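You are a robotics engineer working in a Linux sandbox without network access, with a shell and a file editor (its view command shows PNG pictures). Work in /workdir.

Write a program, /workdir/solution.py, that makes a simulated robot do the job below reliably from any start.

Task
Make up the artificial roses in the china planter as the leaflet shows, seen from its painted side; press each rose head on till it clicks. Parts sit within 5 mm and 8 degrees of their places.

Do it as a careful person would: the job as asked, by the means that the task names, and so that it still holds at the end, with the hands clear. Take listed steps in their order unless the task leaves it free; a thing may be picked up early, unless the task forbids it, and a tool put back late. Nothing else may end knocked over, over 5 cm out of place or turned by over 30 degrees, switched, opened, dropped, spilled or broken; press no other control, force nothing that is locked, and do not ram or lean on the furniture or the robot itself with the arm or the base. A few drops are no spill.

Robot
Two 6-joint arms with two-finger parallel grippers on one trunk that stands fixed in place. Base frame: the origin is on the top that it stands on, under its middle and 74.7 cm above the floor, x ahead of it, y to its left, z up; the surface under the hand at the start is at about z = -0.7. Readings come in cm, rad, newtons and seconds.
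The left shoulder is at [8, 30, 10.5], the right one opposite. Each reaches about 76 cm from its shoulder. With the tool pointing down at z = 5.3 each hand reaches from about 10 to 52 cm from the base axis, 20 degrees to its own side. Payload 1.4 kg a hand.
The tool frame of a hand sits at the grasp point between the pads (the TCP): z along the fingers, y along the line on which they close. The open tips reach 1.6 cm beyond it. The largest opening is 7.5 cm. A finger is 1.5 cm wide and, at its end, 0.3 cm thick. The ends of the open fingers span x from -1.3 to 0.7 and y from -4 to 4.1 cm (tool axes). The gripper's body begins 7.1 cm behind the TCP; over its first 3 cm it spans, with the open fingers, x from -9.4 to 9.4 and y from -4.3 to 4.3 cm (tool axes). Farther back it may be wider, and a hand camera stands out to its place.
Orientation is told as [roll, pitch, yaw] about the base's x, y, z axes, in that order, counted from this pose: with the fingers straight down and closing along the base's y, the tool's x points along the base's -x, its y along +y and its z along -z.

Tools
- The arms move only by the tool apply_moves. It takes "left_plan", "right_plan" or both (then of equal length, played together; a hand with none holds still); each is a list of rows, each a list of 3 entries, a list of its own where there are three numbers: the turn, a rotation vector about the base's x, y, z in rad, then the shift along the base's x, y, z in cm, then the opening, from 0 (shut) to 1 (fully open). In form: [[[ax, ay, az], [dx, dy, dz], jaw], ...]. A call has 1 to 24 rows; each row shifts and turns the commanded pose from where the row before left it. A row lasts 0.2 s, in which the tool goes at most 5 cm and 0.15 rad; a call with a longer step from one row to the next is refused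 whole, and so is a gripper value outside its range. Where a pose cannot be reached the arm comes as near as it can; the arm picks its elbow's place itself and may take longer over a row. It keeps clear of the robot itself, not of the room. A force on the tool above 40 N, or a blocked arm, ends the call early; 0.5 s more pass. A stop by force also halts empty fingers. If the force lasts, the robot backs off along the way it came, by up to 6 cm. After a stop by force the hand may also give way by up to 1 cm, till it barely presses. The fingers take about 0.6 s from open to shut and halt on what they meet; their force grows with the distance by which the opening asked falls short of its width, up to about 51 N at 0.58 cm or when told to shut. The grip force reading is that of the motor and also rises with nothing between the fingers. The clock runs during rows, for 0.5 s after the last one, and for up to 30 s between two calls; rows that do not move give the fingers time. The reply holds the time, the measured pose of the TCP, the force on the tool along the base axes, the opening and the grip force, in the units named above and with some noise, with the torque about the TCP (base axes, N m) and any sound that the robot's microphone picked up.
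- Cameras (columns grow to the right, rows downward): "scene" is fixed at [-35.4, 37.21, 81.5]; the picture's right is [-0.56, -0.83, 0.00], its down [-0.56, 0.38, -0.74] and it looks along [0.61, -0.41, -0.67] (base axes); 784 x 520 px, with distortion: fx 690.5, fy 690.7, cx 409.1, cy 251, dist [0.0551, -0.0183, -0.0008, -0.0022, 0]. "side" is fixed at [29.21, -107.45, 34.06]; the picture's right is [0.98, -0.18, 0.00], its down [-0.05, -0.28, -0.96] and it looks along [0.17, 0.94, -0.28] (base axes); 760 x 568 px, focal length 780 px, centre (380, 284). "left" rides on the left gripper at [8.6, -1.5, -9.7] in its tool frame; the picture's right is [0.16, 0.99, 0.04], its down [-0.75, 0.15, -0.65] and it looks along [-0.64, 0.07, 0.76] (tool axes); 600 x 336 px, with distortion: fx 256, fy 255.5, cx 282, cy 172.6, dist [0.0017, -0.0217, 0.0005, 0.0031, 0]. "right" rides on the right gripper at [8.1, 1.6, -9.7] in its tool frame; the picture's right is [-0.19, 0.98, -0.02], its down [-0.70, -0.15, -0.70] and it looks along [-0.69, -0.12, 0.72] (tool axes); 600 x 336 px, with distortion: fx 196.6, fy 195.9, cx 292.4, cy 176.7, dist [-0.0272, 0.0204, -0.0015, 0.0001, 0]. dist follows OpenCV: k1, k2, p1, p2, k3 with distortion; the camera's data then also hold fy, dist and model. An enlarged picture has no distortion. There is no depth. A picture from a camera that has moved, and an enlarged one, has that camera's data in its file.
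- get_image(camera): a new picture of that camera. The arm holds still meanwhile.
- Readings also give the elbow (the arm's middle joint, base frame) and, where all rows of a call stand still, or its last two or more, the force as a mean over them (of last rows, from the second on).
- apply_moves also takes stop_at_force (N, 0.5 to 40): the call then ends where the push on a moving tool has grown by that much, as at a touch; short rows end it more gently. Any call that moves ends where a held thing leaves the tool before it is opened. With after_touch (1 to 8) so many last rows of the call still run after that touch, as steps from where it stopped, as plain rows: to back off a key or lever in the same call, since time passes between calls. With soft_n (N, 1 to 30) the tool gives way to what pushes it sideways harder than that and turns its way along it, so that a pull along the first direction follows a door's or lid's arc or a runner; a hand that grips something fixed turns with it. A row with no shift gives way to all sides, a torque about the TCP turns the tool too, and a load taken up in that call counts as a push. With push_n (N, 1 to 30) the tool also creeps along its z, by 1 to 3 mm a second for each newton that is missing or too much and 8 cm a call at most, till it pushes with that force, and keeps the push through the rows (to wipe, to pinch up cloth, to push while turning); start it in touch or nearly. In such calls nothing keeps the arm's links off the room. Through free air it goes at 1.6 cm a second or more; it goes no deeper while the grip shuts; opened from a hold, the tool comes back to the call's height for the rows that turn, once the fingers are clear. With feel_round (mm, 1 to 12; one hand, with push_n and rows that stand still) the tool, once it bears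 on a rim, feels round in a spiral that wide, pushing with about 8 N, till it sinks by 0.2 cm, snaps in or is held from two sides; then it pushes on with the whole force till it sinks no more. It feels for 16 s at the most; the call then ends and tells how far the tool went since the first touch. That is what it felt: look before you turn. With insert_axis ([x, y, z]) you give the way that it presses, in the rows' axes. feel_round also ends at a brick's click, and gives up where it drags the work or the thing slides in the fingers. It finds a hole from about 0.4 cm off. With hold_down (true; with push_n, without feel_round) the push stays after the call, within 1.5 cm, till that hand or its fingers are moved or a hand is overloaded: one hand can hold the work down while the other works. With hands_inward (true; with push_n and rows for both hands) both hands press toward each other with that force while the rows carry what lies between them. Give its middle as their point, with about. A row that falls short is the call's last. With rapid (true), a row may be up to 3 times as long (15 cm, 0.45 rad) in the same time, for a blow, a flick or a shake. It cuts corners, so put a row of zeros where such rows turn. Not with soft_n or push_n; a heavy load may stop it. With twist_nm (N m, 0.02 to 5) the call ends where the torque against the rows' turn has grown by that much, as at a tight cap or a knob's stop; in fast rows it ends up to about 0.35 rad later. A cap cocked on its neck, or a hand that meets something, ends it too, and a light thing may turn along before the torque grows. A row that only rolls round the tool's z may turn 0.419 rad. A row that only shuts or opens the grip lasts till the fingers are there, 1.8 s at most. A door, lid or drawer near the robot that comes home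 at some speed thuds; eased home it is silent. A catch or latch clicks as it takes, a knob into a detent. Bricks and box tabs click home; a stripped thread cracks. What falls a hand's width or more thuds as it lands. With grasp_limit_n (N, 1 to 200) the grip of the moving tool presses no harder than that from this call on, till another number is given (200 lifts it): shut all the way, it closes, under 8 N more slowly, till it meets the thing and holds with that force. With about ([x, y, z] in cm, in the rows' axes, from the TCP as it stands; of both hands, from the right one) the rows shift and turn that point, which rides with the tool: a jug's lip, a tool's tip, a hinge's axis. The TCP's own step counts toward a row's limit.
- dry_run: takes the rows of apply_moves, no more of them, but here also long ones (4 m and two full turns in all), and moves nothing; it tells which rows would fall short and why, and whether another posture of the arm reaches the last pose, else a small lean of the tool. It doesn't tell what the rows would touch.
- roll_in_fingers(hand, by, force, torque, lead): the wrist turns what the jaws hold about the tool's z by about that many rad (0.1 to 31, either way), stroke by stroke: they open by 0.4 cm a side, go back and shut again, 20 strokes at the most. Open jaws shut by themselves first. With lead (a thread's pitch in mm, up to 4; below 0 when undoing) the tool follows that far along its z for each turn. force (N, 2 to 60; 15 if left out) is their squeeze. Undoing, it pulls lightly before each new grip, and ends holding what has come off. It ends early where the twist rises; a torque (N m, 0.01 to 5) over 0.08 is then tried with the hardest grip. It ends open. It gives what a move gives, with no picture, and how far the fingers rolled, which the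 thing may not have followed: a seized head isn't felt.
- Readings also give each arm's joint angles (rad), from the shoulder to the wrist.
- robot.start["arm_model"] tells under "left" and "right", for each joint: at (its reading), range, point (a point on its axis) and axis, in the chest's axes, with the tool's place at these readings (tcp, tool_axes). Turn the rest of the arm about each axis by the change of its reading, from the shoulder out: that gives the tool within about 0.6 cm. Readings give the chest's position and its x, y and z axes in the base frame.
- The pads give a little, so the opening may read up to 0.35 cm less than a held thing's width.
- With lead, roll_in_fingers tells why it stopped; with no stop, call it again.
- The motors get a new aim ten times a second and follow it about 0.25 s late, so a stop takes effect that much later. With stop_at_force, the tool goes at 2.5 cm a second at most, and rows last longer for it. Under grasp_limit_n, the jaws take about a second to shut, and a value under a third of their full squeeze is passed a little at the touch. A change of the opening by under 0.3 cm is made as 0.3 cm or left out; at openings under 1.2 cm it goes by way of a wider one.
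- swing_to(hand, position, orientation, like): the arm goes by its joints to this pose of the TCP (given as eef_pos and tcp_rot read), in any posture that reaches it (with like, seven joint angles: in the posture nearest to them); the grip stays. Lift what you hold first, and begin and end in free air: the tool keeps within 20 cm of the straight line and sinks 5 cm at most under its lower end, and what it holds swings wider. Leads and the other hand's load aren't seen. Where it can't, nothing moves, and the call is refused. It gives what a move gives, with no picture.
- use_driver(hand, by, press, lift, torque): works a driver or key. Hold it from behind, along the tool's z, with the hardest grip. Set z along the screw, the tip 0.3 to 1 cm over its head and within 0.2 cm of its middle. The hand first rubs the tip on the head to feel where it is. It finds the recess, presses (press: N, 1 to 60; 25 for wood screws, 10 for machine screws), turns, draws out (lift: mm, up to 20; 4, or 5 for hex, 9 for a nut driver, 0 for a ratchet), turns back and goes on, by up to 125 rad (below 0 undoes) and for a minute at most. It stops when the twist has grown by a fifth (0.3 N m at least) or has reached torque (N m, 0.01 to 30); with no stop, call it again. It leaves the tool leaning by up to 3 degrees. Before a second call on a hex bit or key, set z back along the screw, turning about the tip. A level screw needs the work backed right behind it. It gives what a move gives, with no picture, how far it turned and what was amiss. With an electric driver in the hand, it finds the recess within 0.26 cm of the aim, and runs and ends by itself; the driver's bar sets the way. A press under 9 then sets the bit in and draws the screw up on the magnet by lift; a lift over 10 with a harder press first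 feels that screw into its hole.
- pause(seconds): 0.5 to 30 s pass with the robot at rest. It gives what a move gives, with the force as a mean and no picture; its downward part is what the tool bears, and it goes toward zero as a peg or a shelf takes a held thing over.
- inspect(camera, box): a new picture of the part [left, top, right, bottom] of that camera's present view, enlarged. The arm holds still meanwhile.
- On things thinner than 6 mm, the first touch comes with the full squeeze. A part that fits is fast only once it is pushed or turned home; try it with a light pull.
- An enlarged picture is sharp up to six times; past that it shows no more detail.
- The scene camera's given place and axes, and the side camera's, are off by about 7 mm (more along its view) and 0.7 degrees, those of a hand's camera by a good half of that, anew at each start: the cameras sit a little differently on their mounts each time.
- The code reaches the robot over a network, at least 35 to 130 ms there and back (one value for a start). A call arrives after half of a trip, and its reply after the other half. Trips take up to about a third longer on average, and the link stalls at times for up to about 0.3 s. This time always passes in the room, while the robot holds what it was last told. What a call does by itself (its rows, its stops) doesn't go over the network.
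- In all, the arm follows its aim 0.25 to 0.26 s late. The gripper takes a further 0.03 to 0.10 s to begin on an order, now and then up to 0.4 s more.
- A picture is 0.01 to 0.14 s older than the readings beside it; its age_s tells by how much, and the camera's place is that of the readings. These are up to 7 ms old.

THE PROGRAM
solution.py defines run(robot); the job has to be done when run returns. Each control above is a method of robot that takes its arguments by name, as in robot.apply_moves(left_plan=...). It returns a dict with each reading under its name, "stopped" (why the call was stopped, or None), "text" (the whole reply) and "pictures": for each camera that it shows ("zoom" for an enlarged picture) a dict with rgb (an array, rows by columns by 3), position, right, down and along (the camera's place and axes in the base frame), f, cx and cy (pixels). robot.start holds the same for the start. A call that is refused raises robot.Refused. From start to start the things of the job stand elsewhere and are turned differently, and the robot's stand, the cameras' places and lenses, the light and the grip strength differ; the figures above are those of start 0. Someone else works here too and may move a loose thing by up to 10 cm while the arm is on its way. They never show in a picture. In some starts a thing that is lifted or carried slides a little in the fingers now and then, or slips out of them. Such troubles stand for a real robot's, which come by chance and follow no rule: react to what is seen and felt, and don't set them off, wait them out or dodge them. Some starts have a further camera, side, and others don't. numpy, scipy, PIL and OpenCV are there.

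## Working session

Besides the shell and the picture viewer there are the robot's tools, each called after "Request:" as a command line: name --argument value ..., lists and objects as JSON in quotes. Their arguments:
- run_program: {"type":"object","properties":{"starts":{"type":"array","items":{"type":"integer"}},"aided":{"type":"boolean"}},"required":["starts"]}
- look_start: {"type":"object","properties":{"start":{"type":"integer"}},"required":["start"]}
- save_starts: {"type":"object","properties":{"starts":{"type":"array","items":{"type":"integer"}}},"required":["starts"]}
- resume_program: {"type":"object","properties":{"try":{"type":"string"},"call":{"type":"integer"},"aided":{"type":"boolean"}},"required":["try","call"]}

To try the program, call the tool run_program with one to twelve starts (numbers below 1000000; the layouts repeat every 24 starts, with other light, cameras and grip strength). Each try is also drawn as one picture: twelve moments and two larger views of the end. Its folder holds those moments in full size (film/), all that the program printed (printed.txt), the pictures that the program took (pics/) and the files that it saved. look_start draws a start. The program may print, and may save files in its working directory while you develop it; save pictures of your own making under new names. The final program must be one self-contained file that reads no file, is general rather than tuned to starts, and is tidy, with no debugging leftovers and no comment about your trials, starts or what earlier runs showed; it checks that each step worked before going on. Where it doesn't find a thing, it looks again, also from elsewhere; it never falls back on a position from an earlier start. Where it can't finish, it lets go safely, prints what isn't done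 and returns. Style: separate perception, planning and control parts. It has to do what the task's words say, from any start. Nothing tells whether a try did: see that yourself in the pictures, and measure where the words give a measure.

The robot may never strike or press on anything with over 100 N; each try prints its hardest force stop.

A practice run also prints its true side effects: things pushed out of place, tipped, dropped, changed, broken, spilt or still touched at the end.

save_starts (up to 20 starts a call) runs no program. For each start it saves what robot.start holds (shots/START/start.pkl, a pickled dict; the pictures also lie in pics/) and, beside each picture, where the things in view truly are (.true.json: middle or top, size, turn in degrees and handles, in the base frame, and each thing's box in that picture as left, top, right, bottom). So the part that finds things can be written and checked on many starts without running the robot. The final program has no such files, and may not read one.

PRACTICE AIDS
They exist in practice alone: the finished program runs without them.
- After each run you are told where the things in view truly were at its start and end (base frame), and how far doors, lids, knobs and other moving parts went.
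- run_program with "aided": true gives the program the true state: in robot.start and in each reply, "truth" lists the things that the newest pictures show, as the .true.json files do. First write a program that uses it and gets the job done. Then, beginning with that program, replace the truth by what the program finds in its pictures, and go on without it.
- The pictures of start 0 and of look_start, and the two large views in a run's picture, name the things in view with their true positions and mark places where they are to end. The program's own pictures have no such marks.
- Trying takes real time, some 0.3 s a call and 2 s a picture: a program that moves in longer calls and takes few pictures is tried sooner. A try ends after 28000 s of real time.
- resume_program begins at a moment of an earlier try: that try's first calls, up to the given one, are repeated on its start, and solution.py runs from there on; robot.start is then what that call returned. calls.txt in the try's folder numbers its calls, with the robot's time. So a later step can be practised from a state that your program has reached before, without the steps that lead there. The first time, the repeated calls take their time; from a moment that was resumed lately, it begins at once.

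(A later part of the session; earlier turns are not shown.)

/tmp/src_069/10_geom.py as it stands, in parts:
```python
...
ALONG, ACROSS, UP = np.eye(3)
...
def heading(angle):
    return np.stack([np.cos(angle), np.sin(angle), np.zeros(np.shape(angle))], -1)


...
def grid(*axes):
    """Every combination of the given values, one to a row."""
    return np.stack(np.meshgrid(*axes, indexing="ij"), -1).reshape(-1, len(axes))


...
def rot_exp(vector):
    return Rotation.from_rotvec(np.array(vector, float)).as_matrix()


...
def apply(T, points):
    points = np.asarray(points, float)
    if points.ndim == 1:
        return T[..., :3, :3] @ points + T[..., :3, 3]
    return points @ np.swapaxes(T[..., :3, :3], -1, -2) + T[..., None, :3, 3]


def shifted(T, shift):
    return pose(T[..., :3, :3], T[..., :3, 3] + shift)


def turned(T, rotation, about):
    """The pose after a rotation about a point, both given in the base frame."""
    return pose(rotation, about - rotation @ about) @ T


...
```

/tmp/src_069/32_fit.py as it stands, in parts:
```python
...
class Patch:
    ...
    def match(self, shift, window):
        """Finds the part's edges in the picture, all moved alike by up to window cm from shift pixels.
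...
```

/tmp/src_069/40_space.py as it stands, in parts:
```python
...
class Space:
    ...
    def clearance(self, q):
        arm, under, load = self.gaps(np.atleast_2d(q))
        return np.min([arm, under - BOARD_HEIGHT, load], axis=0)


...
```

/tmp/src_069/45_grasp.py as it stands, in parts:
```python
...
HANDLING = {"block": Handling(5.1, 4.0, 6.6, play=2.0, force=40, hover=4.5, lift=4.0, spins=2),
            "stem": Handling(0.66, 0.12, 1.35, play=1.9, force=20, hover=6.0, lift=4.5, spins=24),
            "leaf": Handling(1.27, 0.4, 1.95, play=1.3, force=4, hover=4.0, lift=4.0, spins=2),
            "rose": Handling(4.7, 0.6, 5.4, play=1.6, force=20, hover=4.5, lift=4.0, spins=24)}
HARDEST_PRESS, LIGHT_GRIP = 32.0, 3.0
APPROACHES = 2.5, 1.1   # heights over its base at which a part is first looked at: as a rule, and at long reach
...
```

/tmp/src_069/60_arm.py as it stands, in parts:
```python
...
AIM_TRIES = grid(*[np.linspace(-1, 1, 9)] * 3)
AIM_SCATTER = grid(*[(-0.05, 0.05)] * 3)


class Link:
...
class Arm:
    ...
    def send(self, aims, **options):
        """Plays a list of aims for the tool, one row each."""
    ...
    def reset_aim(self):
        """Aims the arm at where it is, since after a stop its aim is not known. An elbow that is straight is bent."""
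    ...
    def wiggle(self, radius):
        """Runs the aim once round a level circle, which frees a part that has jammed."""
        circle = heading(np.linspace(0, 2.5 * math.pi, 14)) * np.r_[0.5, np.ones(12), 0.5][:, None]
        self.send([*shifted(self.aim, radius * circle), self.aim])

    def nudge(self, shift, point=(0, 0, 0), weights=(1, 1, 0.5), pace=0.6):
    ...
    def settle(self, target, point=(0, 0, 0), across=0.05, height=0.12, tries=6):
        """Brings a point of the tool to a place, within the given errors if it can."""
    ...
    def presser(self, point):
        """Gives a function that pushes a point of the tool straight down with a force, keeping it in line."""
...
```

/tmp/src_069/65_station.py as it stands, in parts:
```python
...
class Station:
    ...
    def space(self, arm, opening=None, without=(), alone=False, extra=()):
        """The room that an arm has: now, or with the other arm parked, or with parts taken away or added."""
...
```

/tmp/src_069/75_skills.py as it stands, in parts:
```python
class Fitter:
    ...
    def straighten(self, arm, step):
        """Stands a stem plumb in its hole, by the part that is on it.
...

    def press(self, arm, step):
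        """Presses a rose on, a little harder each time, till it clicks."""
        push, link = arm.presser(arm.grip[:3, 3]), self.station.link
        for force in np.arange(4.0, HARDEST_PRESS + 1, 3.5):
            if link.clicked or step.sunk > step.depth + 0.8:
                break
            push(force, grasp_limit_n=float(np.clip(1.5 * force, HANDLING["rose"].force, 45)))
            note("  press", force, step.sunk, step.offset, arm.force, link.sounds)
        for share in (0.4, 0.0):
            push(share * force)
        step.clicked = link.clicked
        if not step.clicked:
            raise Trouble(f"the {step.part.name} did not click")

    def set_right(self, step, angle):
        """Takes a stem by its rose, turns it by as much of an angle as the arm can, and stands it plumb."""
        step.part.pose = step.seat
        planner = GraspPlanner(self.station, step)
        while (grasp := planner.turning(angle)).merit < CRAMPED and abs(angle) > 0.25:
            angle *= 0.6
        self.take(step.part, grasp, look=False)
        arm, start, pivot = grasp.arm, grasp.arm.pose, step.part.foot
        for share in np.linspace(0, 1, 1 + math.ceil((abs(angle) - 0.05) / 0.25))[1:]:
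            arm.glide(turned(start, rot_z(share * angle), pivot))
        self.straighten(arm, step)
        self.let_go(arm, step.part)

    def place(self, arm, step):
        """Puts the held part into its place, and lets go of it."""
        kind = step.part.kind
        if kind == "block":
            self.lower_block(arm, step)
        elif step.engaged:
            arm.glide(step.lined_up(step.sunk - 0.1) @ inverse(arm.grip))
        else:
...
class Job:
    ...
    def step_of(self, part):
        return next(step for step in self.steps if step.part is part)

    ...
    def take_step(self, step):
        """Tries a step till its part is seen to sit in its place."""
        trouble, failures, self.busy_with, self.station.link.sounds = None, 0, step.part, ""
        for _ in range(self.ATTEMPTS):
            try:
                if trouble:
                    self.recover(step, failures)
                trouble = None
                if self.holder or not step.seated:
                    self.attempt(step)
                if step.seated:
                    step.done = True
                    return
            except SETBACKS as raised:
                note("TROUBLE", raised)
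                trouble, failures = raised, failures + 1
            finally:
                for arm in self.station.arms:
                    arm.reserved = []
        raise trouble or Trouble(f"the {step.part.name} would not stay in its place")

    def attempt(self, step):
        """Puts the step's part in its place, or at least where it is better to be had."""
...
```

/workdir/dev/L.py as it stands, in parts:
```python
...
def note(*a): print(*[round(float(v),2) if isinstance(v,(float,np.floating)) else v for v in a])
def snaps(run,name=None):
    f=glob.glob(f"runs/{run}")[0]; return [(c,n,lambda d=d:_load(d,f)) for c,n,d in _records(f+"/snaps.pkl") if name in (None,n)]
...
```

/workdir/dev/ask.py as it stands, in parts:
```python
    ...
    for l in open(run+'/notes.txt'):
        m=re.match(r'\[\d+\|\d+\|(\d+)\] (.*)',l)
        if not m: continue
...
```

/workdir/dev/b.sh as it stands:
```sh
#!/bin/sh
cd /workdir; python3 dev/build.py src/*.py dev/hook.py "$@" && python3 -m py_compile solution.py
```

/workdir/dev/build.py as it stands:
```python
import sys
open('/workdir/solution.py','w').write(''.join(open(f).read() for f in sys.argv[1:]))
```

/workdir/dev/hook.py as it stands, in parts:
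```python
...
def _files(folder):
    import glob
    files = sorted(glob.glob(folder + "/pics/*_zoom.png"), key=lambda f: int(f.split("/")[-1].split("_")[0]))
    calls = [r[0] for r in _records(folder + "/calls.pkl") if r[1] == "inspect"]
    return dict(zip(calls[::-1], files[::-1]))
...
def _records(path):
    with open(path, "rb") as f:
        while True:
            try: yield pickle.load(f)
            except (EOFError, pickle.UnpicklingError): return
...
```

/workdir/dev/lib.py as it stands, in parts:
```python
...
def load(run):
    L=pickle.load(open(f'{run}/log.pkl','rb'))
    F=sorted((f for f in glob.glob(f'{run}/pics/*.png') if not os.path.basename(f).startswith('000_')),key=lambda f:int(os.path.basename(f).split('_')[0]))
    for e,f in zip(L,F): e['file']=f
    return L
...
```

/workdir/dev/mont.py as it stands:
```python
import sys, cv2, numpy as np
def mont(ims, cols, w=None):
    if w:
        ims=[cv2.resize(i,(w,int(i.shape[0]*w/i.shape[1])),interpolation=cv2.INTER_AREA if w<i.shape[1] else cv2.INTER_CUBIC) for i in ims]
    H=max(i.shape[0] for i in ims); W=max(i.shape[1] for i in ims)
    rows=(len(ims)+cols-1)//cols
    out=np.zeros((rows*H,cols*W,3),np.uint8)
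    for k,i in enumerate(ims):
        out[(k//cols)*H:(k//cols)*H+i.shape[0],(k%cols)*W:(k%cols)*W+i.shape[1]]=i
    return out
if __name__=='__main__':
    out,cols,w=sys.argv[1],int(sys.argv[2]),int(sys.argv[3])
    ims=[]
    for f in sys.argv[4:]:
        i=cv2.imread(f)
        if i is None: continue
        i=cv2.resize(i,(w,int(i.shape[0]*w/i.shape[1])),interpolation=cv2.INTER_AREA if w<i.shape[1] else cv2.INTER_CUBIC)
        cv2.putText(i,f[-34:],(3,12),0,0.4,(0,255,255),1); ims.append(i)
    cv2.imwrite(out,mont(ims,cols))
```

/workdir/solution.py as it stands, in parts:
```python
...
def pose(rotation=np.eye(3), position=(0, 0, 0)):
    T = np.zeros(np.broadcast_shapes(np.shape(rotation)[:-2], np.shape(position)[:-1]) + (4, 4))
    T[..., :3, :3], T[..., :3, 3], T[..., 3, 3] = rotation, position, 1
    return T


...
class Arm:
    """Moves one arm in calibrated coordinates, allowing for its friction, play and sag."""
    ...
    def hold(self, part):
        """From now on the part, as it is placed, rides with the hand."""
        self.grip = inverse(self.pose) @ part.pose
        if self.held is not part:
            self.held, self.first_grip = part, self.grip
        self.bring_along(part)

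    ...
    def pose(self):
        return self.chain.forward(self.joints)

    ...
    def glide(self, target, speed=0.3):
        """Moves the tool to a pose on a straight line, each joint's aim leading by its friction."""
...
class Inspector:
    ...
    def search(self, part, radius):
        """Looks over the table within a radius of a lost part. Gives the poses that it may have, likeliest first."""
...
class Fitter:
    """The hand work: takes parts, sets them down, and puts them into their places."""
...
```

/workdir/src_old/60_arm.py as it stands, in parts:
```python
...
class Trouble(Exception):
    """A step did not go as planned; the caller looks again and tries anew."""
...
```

```bash
cd /workdir; cp /tmp/solution_069.py solution.py
python3 - <<'EOF'
import cv2,numpy as np
a=cv2.imread('runs/069_start281/film.png')[600:]; b=cv2.imread('runs/069_start282/film.png')[600:]
cv2.imwrite('/tmp/m.png',cv2.resize(np.vstack([a,b]),None,fx=.75,fy=.75,interpolation=cv2.INTER_AREA))
EOF
tail -22 runs/069_start281/calls.txt | tr '\n' ';'
echo; grep -l "did not click" runs/*/notes.txt | tr '\n' ' '
python3 - <<'EOF'
import glob,re,collections,numpy as np
by=collections.defaultdict(list); bad=[]
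for f in sorted(glob.glob('runs/0[4-6]*/notes.txt')):
    cur=[]
    for l in open(f):
        m=re.search(r'\]\s+press (\S+) (\S+) (\S+) \[(.*?)\](.*)',l)
        if m:
            F,s=float(m[1]),float(m[2])
            if F==4: cur=[]
            cur.append((F,s)); by[F,'snap' in m[5]].append(s)
        elif 'did not click' in l: bad.append((f,cur))
for k in sorted(by): print(k,len(by[k]),np.round(np.percentile(by[k],[5,50,95,100]),2))
for f,c in bad: print(f[5:17],' '.join(f'{F:g}:{s}' for F,s in c))
EOF
```

```text
2254 3517.3 s inspect;2255 3517.4 s inspect;2256 3517.6 s inspect;2257 3521.6 s apply_moves;2258 3529.1 s apply_moves;2259 3529.2 s inspect;2260 3530.6 s swing_to;2261 3531.4 s swing_to;2262 3533.7 s apply_moves;2263 3533.8 s inspect;2264 3539.9 s apply_moves;2265 3541.6 s apply_moves;2266 3541.7 s inspect;2267 3547.3 s apply_moves;2268 3548.5 s apply_moves;2269 3548.6 s inspect;2270 3554.3 s apply_moves;2271 3554.4 s inspect;2272 3559.1 s apply_moves;2273 3559.2 s inspect;2274 3571.8 s apply_moves;2275 3575.2 s apply_moves;
runs/029_start1/notes.txt runs/032_start103/notes.txt runs/032_start104/notes.txt runs/033_start136/notes.txt runs/055_start198/notes.txt runs/059_start233/notes.txt runs/059_start241/notes.txt runs/062_start245/notes.txt (4.0, False) 475 [0.82 0.94 1.09 1.27]
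(4.0, True) 4 [1.   1.08 1.13 1.14]
(7.5, False) 178 [0.96 1.1  1.24 1.58]
(7.5, True) 297 [1.04 1.19 1.36 1.61]
(11.0, False) 14 [0.99 1.16 1.43 1.51]
(11.0, True) 164 [1.14 1.27 1.43 1.74]
(14.5, False) 7 [1.22 1.35 1.64 1.66]
(14.5, True) 7 [1.12 1.2  1.39 1.39]
(18.0, False) 6 [1.31 1.58 1.72 1.72]
(18.0, True) 1 [1.46 1.46 1.46 1.46]
(21.5, False) 6 [1.62 1.78 2.29 2.34]
(25.0, False) 4 [1.96 2.05 2.18 2.2 ]
055_start198 4:0.92 7.5:1.26 11:1.51 14.5:1.66 18:1.72 21.5:1.86 25:2.2
055_start198 4:1.19 7.5:1.34 11:1.39 14.5:1.58 18:1.71 21.5:2.34
059_start233 4:0.85 7.5:1.18 11:1.31 14.5:1.35 18:1.68 21.5:2.14
059_start241 4:0.83 7.5:1.17 11:1.29 14.5:1.34 18:1.46 21.5:1.7 25:2.04
059_start241 4:0.77 7.5:1.14 11:1.31 14.5:1.38 18:1.48 21.5:1.61 25:2.07
062_start245 4:0.91 7.5:1.0 11:1.1 14.5:1.2 18:1.26 21.5:1.67 25:1.95
```

View /tmp/m.png

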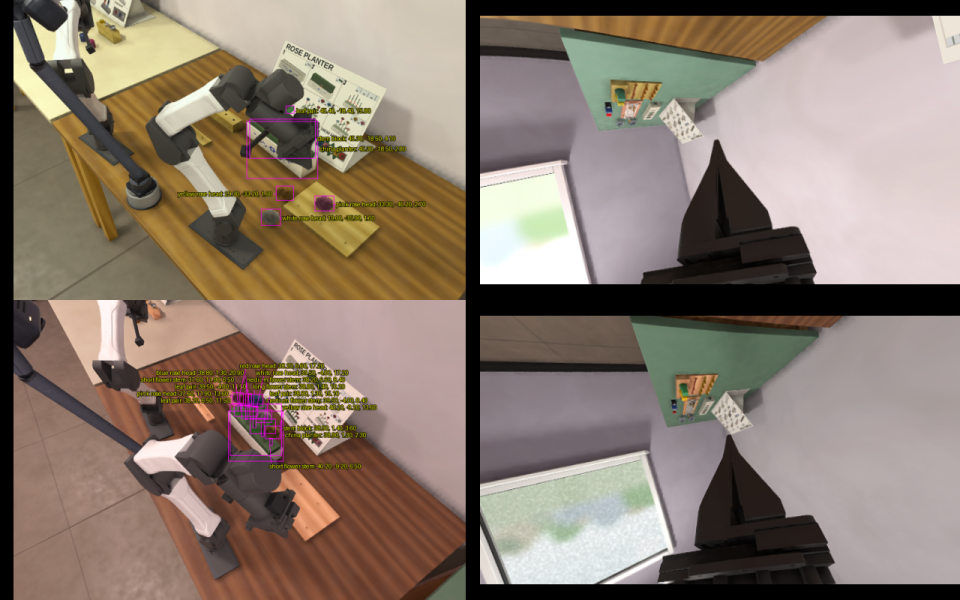

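```bash
cd /workdir; python3 - <<'EOF'
def sub(path, old, new):
    s = open(path).read(); assert s.count(old) == 1, (path, old); open(path, 'w').write(s.replace(old, new))
sub('src/60_arm.py', '''AIM_SCATTER = grid(*[(-0.05, 0.05)] * 3)
''', '''AIM_SCATTER = grid(*[(-0.05, 0.05)] * 3)
CIRCLE = heading(np.linspace(0, 2.5 * math.pi, 14)) * np.r_[0.5, np.ones(12), 0.5][:, None]
''')
sub('src/60_arm.py', '''        circle = heading(np.linspace(0, 2.5 * math.pi, 14)) * np.r_[0.5, np.ones(12), 0.5][:, None]
        self.send([*shifted(self.aim, radius * circle), self.aim])
''', '''        self.send([*shifted(self.aim, radius * CIRCLE), self.aim])

    def rock(self, point, angle):
        """Leans the aim to each side in turn, about a point of the tool, till there is a click."""
        start = self.aim
        for aim in [turned(start, lean, apply(start, point)) for lean in rot_exp(angle * CIRCLE)] + [start]:
            if not self.link.clicked:
                self.send([aim])
                note("  rock", self.force, self.link.sounds)
''')
s = open('src/75_skills.py').read()
a, b = s.index('    def press(self, arm, step):'), s.index('    def set_right(')
s = s[:a] + '''    def press(self, arm, step):
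        """Presses a rose on, a little harder each time, till it clicks. It is rocked too, since askew it cannot."""
        link, foot, grip_force = self.station.link, arm.grip[:3, 3], HANDLING["rose"].force
        for hardest in (HARDEST_PRESS / 2, HARDEST_PRESS):
            push = arm.presser(foot)
            for force in np.arange(LIGHTEST_PRESS, hardest + 1, 3.5):
                if link.clicked or step.sunk > step.depth + 0.8:
                    break
                push(force, grasp_limit_n=float(np.clip(1.5 * force, grip_force, 45)))
                note("  press", force, step.sunk, step.offset, arm.force, link.sounds)
            push(0.4 * force)
            if not link.clicked:
                push(LIGHTEST_PRESS, grasp_limit_n=float(grip_force))
                arm.rock(foot, 0.09)
                push = arm.presser(foot)
            push(0.0)
            step.clicked = link.clicked
            if step.clicked:
                return
        raise Trouble(f"the {step.part.name} did not click")

    def ease_off(self, arm, step):
        """Draws a rose off its stem bit by bit. If it clicks only now, it is brought back down with the stem."""
        start, foot = step.part.foot, arm.grip[:3, 3]
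        for height in (0.5, 1.0, 1.5):
            arm.settle(start + height * UP, foot, 0.3, 0.2, 2)
            step.clicked = self.station.link.clicked
            if step.clicked:
                note("  late click", height)
                arm.settle(start, foot, 0.15, 0.15, 4)
                self.straighten(arm, step)
                return

''' + s[b:]
open('src/75_skills.py', 'w').write(s)
sub('src/75_skills.py', '''        for arm in self.station.arms:
            arm.reset_aim()
            wedged = not arm.held and self.station.space(arm).clearance(arm.joints)[0] < 0.5
            if wedged or (arm.held and self.step_of(part).clicked):
''', '''        step = self.step_of(part)
        for arm in self.station.arms:
            arm.reset_aim()
            if arm.held and part.kind == "rose" and step.offset < 1.5 and not step.clicked:
                self.fitter.ease_off(arm, step)
            wedged = not arm.held and self.station.space(arm).clearance(arm.joints)[0] < 0.5
            if wedged or (arm.held and step.clicked):
''')
sub('src/45_grasp.py', 'HARDEST_PRESS, LIGHT_GRIP = 32.0, 3.0', 'LIGHTEST_PRESS, HARDEST_PRESS, LIGHT_GRIP = 4.0, 32.0, 3.0')
EOF
grep -n "def foot" -A3 src/15_kit.py; grep -n "def turned" -A6 src/10_geom.py; grep -n "def heading" -A4 src/10_geom.py; grep -n '"rose": Handling\|"rose":' src/*.py; grep -n "def check" -A32 src/70_inspect.py; cat dev/L.py
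for r in 066_start279 065_start275 059_start241 062_start245; do echo $r; python3 - <<EOF
import pickle
f=open('runs/$r/snaps.pkl','rb'); o=[]
try:
    while 1:
        c,n,_=pickle.load(f)
        if n=='take_step': o.append(c)
except Exception: pass
print(o)
EOF
done
```

```text
146:    def foot(self):
147-        return self.pose[:3, 3]
148-
149-    @property
108:def turned(T, rotation, about):
109-    """The pose after a rotation about a point, both given in the base frame."""
110-    return pose(rotation, about - rotation @ about) @ T
111-
112-
113-def tool_rotation(azimuth, tilt):
114-    """Fingers leaning by tilt from straight down toward azimuth, closing on a level line."""
30:def heading(angle):
31-    return np.stack([np.cos(angle), np.sin(angle), np.zeros(np.shape(angle))], -1)
32-
33-
34-def bearing(v):
src/15_kit.py:120:              "rose": [np.eye(3), *rot_exp(np.kron([[0.8], [1.57]], heading(np.arange(6) * math.pi / 3))),
src/15_kit.py:123:              "rose": [np.eye(3), rot_x(math.pi)]}
src/45_grasp.py:21:            "rose": Handling(4.7, 0.6, 5.4, play=1.6, force=20, hover=4.5, lift=4.0, spins=24)}
src/45_grasp.py:48:    elif part.kind == "rose":
src/45_grasp.py:108:              "rose": SOCKET_DEPTH}
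src/45_grasp.py:235:    if part.kind == "rose":
src/70_inspect.py:9:              "rose": doubt(0.7, 0.6, 0.06, 0.1)}
src/70_inspect.py:11:                   "leaf": doubt(0.3, 0.3, 0.1, 0.08), "rose": doubt(0.35, 0.35, 0.1)}
src/70_inspect.py:14:    JOINT_ELEVATIONS = {"block": (0.25, 0.8), "stem": (0.4, 0.85), "leaf": (0.0, 0.5), "rose": (-0.05, 0.35)}
src/75_skills.py:252:        if kind == "rose":
src/75_skills.py:266:    TRIES_PER_GRASP = {"block": 1, "stem": 4, "leaf": 2, "rose": 2}
src/75_skills.py:299:            if step.part.kind == "rose":
251:    def check(self, step):
252-        """Finds a part that was let go at its seat, first from where the hands are."""
253-        part = step.part
254-        views = [self.station.view(arm, part.extent(), 1.5) for arm in self.station.arms]
255-        if not (self.fit(part, views, self.DOUBTS[part.kind] * [1, 1, 1, 0.5, 0.5, 0.5, 0.01]) and step.seated):
256-            self.retrace(step)
257-        if part.kind == "stem" and step.seated:
258-            self.station.stem_axes.append(part.axis)
259-        note("check", part.name, "offset", step.offset, "high", step.depth - step.sunk, "twist", step.twist, step.seated)
260-
261-    def look_into_row(self, planter, part, points, elevations):
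262-        """Two views of a part's points in the finished row, slantwise from different sides."""
263-        views, beside = [], [planter.at(99 * ALONG), planter.at(99 * ACROSS)]
264-        for elevation in elevations:
265-            view = self.station.look_at(points, 1.5, elevation, beside, [part]) if len(views) < 2 else None
266-            if view:
267-                views, beside[1] = views + [view], view.eye
268-        return views
269-
270-    def leans(self, step):
271-        """Looks from low down whether the stem under a rose leans."""
272-        station, stem = self.station, step.base
273-        points = np.linspace(stem.at((BLOCK[2] + 0.5) * UP), stem.top - 1.5 * UP, 8)
274-        views = self.look_into_row(step.planter, stem, points, ((0.05, 0.45), (0.05, 0.45), (0.0, 0.8)))
275-        stem.pose = turned(stem.pose, rot_between(stem.axis, station.plumb), step.pivot)
276-        self.fit(stem, views, doubt(0.25, 0.0, 0.022))
277-        note("lean", stem.name, step.along, np.round(1000 * (stem.axis - station.plumb)[:2]), self.crossing([v.eye for v in views], stem.top))
278-        return station.leans(stem)
279-
280-    def twist(self, step):
281-        """Looks from higher up how far a leaf has turned from its place."""
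282-        leaf = step.part
283-        views = self.look_into_row(step.planter, leaf, leaf.extent(), ((0.5, 0.95), (0.3, 0.8), (0.0, 1.2)))
import sys,pickle,json,glob,os,time
sys.path.insert(0,'/workdir/dev'); os.chdir('/workdir')
from mont import mont
for _f in sorted(glob.glob('/workdir/src/*.py'))+['dev/hook.py']: exec(compile(open(_f).read(),_f,'exec'))
def note(*a): print(*[round(float(v),2) if isinstance(v,(float,np.floating)) else v for v in a])
def snaps(run,name=None):
    f=glob.glob(f"runs/{run}")[0]; return [(c,n,lambda d=d:_load(d,f)) for c,n,d in _records(f+"/snaps.pkl") if name in (None,n)]
def unpack(d):
    v=View.__new__(View); v.maps={}; v.__dict__.update(d); v.rgb=cv2.imdecode(d['rgb'],1); return v
def loadlog(run):
    D=pickle.load(open(f'runs/{run}/log.pkl','rb')); D['views']=[unpack(d) for d in D['views']]
    D['close']=[(t,[unpack(d) for d in V]) for t,V in D.get('close',[])]
    S,size=D['sheet']; Lv=pose(rot_between(S[:3,2],sheet_pose(np.zeros(3),bearing(S[:3,2]))[:3,2])); D['sheet']=Lv@S,size
    for v in D['views']+[v for t,V in D['close'] for v in V]:
        v.camera=Lv@v.camera; v.balls=np.c_[apply(Lv,v.balls[:,:3]),v.balls[:,3]]; v.wedges=[np.c_[apply(Lv,w[:,:3]),w[:,3]] for w in v.wedges]
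    return D
def save(ims,cols,f='/tmp/m.png'): cv2.imwrite(f,mont([np.ascontiguousarray(i[...,::-1]) for i in ims],cols))
def truth(s):
    th={}
    for f in glob.glob(f'shots/{s}/pics/*.true.json'):
        for t in json.load(open(f))['things']: th[(t['name'],tuple(t['centre']))]=t
    return list(th.values())
def draw(v,parts,col=(255,0,255),im=None):
    im=v.rgb.copy() if im is None else im
    for p in parts:
        P=p.at(p.shape.edges(apply(inverse(p.pose),v.eye)/p.scale)[0]); P=P[v.shows(P,0,p.wedges())]
        for u in v.project(P): cv2.circle(im,tuple(int(k) for k in np.round(u*8)),7,col,-1,cv2.LINE_AA,3)
        if p.kind=='rose': cv2.polylines(im,[cv2.convexHull(v.project(p.at(revolved(*PETALS))).astype(np.int32))],True,col,1)
    return im
066_start279
065_start275
[291, 330, 370, 416, 460, 497, 547, 597, 655, 693, 763, 808, 853, 904]
059_start241
[231, 404, 443, 484, 523, 568, 604, 644, 726, 801, 839, 879, 995, 1035]
062_start245
[0, 66, 106, 148, 229, 273, 328, 372, 409, 459, 580, 635, 694]Traceback (most recent call last):
  File "<stdin>", line 2, in <module>
FileNotFoundError: [Errno 2] No such file or directory: 'runs/066_start279/snaps.pkl'
```

```bash
cd /workdir; cat > /tmp/inj.py <<'EOF'

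RESUME = ("065_start275", 693, 99)
_press, _rock, _settle, _S = Fitter.press, Arm.rock, Arm.settle, {"n": 0, "seen": set(), "undo": None, "armed": False}
def _tilt(arm, v):
    part = arm.held; was = part.pose.copy()
    arm.glide(turned(arm.pose, rot_exp(v), part.foot))
    _settle(arm, was[:3, 3], arm.grip[:3, 3], 0.1, 0.15, 3)
    part.pose = pose(was[:3, :3], part.foot); arm.hold(part)
def press(self, arm, step):
    _S["undo"] = None
    if step.part.name not in _S["seen"]:
        _S["seen"].add(step.part.name); k = _S["n"]; _S["n"] += 1
        v = 0.14 * heading(1.0 + 2.3 * k); note("INJECT tilt", k, v); _tilt(arm, v)
        if k in (1, 3): _S["undo"] = -v
    _press(self, arm, step)
def rock(self, point, angle):
    if _S["undo"] is None: _rock(self, point, angle)
    else: _S["armed"] = True
def settle(self, *a, **k):
    if _S["armed"] and self.held:
        _S["armed"] = False; note("INJECT untilt"); _tilt(self, _S["undo"])
    return _settle(self, *a, **k)
Fitter.press, Arm.rock, Arm.settle = press, rock, settle
EOF
dev/b.sh /tmp/inj.py; tail -3 solution.py
```

```text
        _S["armed"] = False; note("INJECT untilt"); _tilt(self, _S["undo"])
    return _settle(self, *a, **k)
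Fitter.press, Arm.rock, Arm.settle = press, rock, settle
```

Request:
resume_program --try "065_start275" --call 693 --aided true

```text
start 275: the program ran to its end; ended at 1707 s after 352 calls; force stops 0; side effects: none; picture: runs/073_start275/film.png
truly, at the start (base frame, cm): china planter middle [34.5, -10.6, 2.4], turned -94.0 degrees; stem block middle [18.5, -9.7, 2.6], turned -87.0 degrees; short flower stem middle [44.3, 25.0, 6.1], turned -96.0 degrees; medium flower stem middle [43.4, 16.3, 7.9], turned -96.0 degrees; leaf pair middle [26.8, 37.9, 0.4], turned 104.0 degrees; long flower stem middle [44.5, 29.3, 9.6], turned -96.0 degrees; leaf pair middle [28.8, 10.9, 0.4], turned 27.0 degrees; medium flower stem middle [42.9, 12.0, 7.9], turned -96.0 degrees; leaf pair middle [46.5, 2.7, 0.4], turned 167.0 degrees; short flower stem middle [43.9, 20.6, 6.1], turned -96.0 degrees; yellow rose head middle [15.9, -35.0, 1.2], turned 125.0 degrees; white rose head middle [45.7, -36.4, 1.2], turned -86.0 degrees; blue rose head middle [32.1, -38.9, 2.2], turned 144.0 degrees; red rose head middle [34.7, -30.3, 2.2], turned 80.0 degrees; pink rose head middle [25.7, -59.9, 1.2], turned 117.0 degrees; rose planter leaflet middle [62.5, -9.9, 12.7], turned -98.0 degrees
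truly, at the end (base frame, cm): china planter middle [36.6, -5.1, 2.4], turned -95.0 degrees; stem block middle [36.7, -5.1, 3.6], turned -95.0 degrees; short flower stem middle [37.5, 5.3, 6.5], turned -120.0 degrees; medium flower stem middle [37.1, 0.1, 8.3], turned -123.0 degrees; leaf pair middle [36.8, -5.0, 14.9], turned 88.0 degrees; long flower stem middle [36.7, -5.1, 10.1], turned -139.0 degrees; leaf pair middle [37.1, 0.0, 11.3], turned 90.0 degrees; medium flower stem middle [36.2, -10.2, 8.3], turned -63.0 degrees; leaf pair middle [36.3, -10.2, 11.3], turned -93.0 degrees; short flower stem middle [35.8, -15.4, 6.5], turned -110.0 degrees; yellow rose head middle [37.5, 5.3, 13.4], turned -97.0 degrees; white rose head middle [37.1, 0.1, 17.0], turned -16.0 degrees; blue rose head middle [36.7, -5.0, 20.5], turned -171.0 degrees; red rose head middle [36.2, -10.2, 17.0], turned 105.0 degrees; pink rose head middle [35.8, -15.4, 13.4], turned -125.0 degrees
```

```bash
cd /workdir; cat runs/073_start275/printed.txt; python3 - <<'EOF'
exec(open('dev/L.py').read())
import re
run='runs/073_start275'
R={c:r for c,n,k,r in _records(run+'/calls.pkl')}; name=None
for l in open(run+'/notes.txt'):
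    m=re.match(r'\[\d+\|\d+\|(\d+)\] (.*)',l)
    if not m: continue
    c=int(m[1]); s=re.sub(r' +',' ',m[2])
    if s.startswith('take'): name=s.split()[1]
    if re.search('INJECT|TROUBLE|press|rock|late|^check|!!|Trace|^take',s):
        t=[t for t in R[c].get('truth') or [] if t['name'].startswith(name+' rose')]
        print(c,s[:70],'| tilt',t[0]['tilt'] if t else '', t[0]['centre'][2] if t else '')
EOF
```

```text
0 take yellow rose -21.59 right tilt 0.45 [ 0.15 -0.15 2.7 ] [ 15.54 -35 | tilt 0 1.2
24 take yellow rose -0.7 left tilt 0.6 [ 0.27 -0.07 2.66] [ 18.61 -14.74  | tilt 0 1.2
47 INJECT tilt 0 [0.08 0.12 0. ] | tilt 1 13.9
49  press 4.0 0.75 0.02 [-1.2 0.4 2.1]  | tilt 9 13.7
50  press 7.5 1.06 0.13 [ 0.4 -0.7 4.2]  | tilt 9 13.5
51  press 11.0 1.22 0.16 [ 0.8 -0.5 11.9]  | tilt 8 13.4
52  press 14.5 1.32 0.19 [ 0.2 -0.7 13.5]  | tilt 8 13.4
55  rock [-2.6 1.8 1.4]  | tilt 9 13.4
56  rock [-2.3 2.2 0.7]  | tilt 11 13.4
57  rock [ 0.1 -0.2 1.3]  | tilt 11 13.4
58  rock [ 1.9 -0.1 4.2]  | tilt 11 13.4
59  rock [ 3.2 -2.4 7.2]  | tilt 9 13.4
60  rock [-0.1 0.2 3.7]  | tilt 8 13.4
61  !! apply_moves None snap | tilt 5 13.4
61  rock [ 2. -0.4 6.6] snap | tilt 5 13.4
72 check yellow rose offset 0.22 high -0.05 twist 0.0 True | tilt 0 13.4
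72 take pink rose -0.81 right tilt 0.6 [-0.14 0.24 2.66] [ 25.58 -60.09 - | tilt 0 1.2
99 INJECT tilt 1 [-0.14 -0.02 0. ] | tilt 1 13.9
101  press 4.0 0.84 0.46 [1.7 0.7 2.5]  | tilt 7 13.7
102  press 7.5 1.22 0.53 [0.5 1.1 5.6]  | tilt 7 13.4
103  press 11.0 1.37 0.24 [-0.4 -0.1 12. ]  | tilt 7 13.4
104  press 14.5 1.45 0.26 [ 1.3 0.8 15.4]  | tilt 6 13.4
105  !! apply_moves None snap | tilt 6 13.4
116 check pink rose offset 0.16 high -0.05 twist 0.0 True | tilt 2 13.4
116 take white rose -0.75 right tilt 0.6 [-0.28 0. 2.66] [ 45.46 -36.59 -0 | tilt 0 1.2
144 INJECT tilt 2 [ 0.11 -0.09 0. ] | tilt 3 17.3
148  press 4.0 1.03 0.6 [1.1 1.2 4.2]  | tilt 10 17.0
149  press 7.5 1.34 0.41 [ 0.7 0.5 10. ]  | tilt 9 16.9
150  press 11.0 1.48 0.47 [-0.1 -0.3 12.3]  | tilt 9 16.9
151  press 14.5 1.63 0.59 [-0.7 -1.3 17.3]  | tilt 9 16.9
154  rock [ 0.4 -0.1 8.1]  | tilt 7 16.9
155  rock [-1.9 -1.4 4.5]  | tilt 7 16.9
156  !! apply_moves None snap | tilt 5 16.9
156  rock [-2.1 -2.4 4.2] snap | tilt 5 16.9
167 check white rose offset 0.27 high -0.03 twist 0.0 True | tilt 0 17.0
167 take red rose -0.8 right tilt 0.6 [-0.24 -0.14 2.66] [ 34.76 -30.23 0. | tilt 0 2.2
192 INJECT tilt 3 [-0.01 0.14 0. ] | tilt 2 17.4
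194  press 4.0 0.83 0.22 [0.8 1.6 2.6]  | tilt 8 17.2
195  press 7.5 1.03 0.32 [0.3 0.4 5.1]  | tilt 8 17.1
196  press 11.0 1.28 0.11 [ 0.9 0.7 12.9]  | tilt 7 16.9
197  press 14.5 1.4 0.22 [-0.1 -0.6 16.3]  | tilt 7 16.9
201  press 4.0 1.18 0.14 [0.2 0.3 3. ]  | tilt 7 16.9
202  press 7.5 1.22 0.09 [-0.4 -0.6 6.6]  | tilt 7 16.9
203  press 11.0 1.29 0.08 [ 0.2 0.1 11.9]  | tilt 7 16.9
204  press 14.5 1.4 0.1 [ 0.5 0.4 16.7]  | tilt 7 16.9
205  press 18.0 1.53 0.12 [-0.6 0.2 18.6]  | tilt 7 16.9
206  press 21.5 1.79 0.19 [ 1. -0.2 20.9]  | tilt 6 16.9
207  press 25.0 2.15 0.17 [ 0.2 -0.5 23.4]  | tilt 6 16.9
210 TROUBLE the red rose did not click | tilt 6 16.9
212 INJECT untilt | tilt 6 16.9
213  !! apply_moves None snap | tilt 1 17.0
217  late click 0.5 | tilt 1 17.4
230 take blue rose -0.71 right tilt 0.6 [-0.27 -0.07 2.66] [ 31.75 -39.18  | tilt 0 2.2
254 INJECT tilt 4 [-0.1 -0.1 0. ] | tilt 3 20.9
258  press 4.0 0.88 0.35 [1. 1.1 3.9]  | tilt 5 20.7
259  !! apply_moves None snap | tilt 4 20.4
259  press 7.5 1.2 0.51 [-0.1 0.6 9.4] snap | tilt 4 20.4
271 check blue rose offset 0.12 high -0.03 twist 0.0 True | tilt 1 20.5
304 take blue rose -0.32 left tilt 1.0 [-0.36 -0.21 2.52] [36.28 -5.07 19. | tilt 1 20.5
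```

```bash
cd /workdir; python3 dev/clean.py; python3 -m py_compile solution.py; md5sum solution.py; wc -l solution.py; diff /tmp/solution_069.py solution.py; grep -n "note(\|open(\|truth\|INJECT\|RESUME" solution.py; awk 'length>120' solution.py | wc -l; rm -rf /tmp/src_074; cp -r src /tmp/src_074; cp solution.py /tmp/solution_074.py
```

```text
unused: []
undefined: []
locals plan_survey {'row'}
3135 lines; over 120: 0 max 120
2da8489c3a205e583111759b633c9344  solution.py
3134 solution.py
1518c1518
< HARDEST_PRESS, LIGHT_GRIP = 32.0, 3.0
---
> LIGHTEST_PRESS, HARDEST_PRESS, LIGHT_GRIP = 4.0, 32.0, 3.0
1937a1938
> CIRCLE = heading(np.linspace(0, 2.5 * math.pi, 14)) * np.r_[0.5, np.ones(12), 0.5][:, None]
2125,2126c2126,2133
<         circle = heading(np.linspace(0, 2.5 * math.pi, 14)) * np.r_[0.5, np.ones(12), 0.5][:, None]
<         self.send([*shifted(self.aim, radius * circle), self.aim])
---
>         self.send([*shifted(self.aim, radius * CIRCLE), self.aim])
> 
>     def rock(self, point, angle):
>         """Leans the aim to each side in turn, about a point of the tool, till there is a click."""
>         start = self.aim
>         for aim in [turned(start, lean, apply(start, point)) for lean in rot_exp(angle * CIRCLE)] + [start]:
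>             if not self.link.clicked:
>                 self.send([aim])
2883,2893c2890,2918
<         """Presses a rose on, a little harder each time, till it clicks."""
<         push, link = arm.presser(arm.grip[:3, 3]), self.station.link
<         for force in np.arange(4.0, HARDEST_PRESS + 1, 3.5):
<             if link.clicked or step.sunk > step.depth + 0.8:
<                 break
<             push(force, grasp_limit_n=float(np.clip(1.5 * force, HANDLING["rose"].force, 45)))
<         for share in (0.4, 0.0):
<             push(share * force)
<         step.clicked = link.clicked
<         if not step.clicked:
<             raise Trouble(f"the {step.part.name} did not click")
---
>         """Presses a rose on, a little harder each time, till it clicks. It is rocked too, since askew it cannot."""
>         link, foot, grip_force = self.station.link, arm.grip[:3, 3], HANDLING["rose"].force
>         for hardest in (HARDEST_PRESS / 2, HARDEST_PRESS):
>             push = arm.presser(foot)
>             for force in np.arange(LIGHTEST_PRESS, hardest + 1, 3.5):
>                 if link.clicked or step.sunk > step.depth + 0.8:
>                     break
>                 push(force, grasp_limit_n=float(np.clip(1.5 * force, grip_force, 45)))
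>             push(0.4 * force)
>             if not link.clicked:
>                 push(LIGHTEST_PRESS, grasp_limit_n=float(grip_force))
>                 arm.rock(foot, 0.09)
>                 push = arm.presser(foot)
>             push(0.0)
>             step.clicked = link.clicked
>             if step.clicked:
>                 return
>         raise Trouble(f"the {step.part.name} did not click")
> 
>     def ease_off(self, arm, step):
>         """Draws a rose off its stem bit by bit. If it clicks only now, it is brought back down with the stem."""
>         start, foot = step.part.foot, arm.grip[:3, 3]
>         for height in (0.5, 1.0, 1.5):
>             arm.settle(start + height * UP, foot, 0.3, 0.2, 2)
>             step.clicked = self.station.link.clicked
>             if step.clicked:
>                 arm.settle(start, foot, 0.15, 0.15, 4)
>                 self.straighten(arm, step)
>                 return
3056a3082
>         step = self.step_of(part)
3058a3085,3086
>             if arm.held and part.kind == "rose" and step.offset < 1.5 and not step.clicked:
>                 self.fitter.ease_off(arm, step)
3060c3088
<             if wedged or (arm.held and self.step_of(part).clicked):
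---
>             if wedged or (arm.held and step.clicked):
0
```

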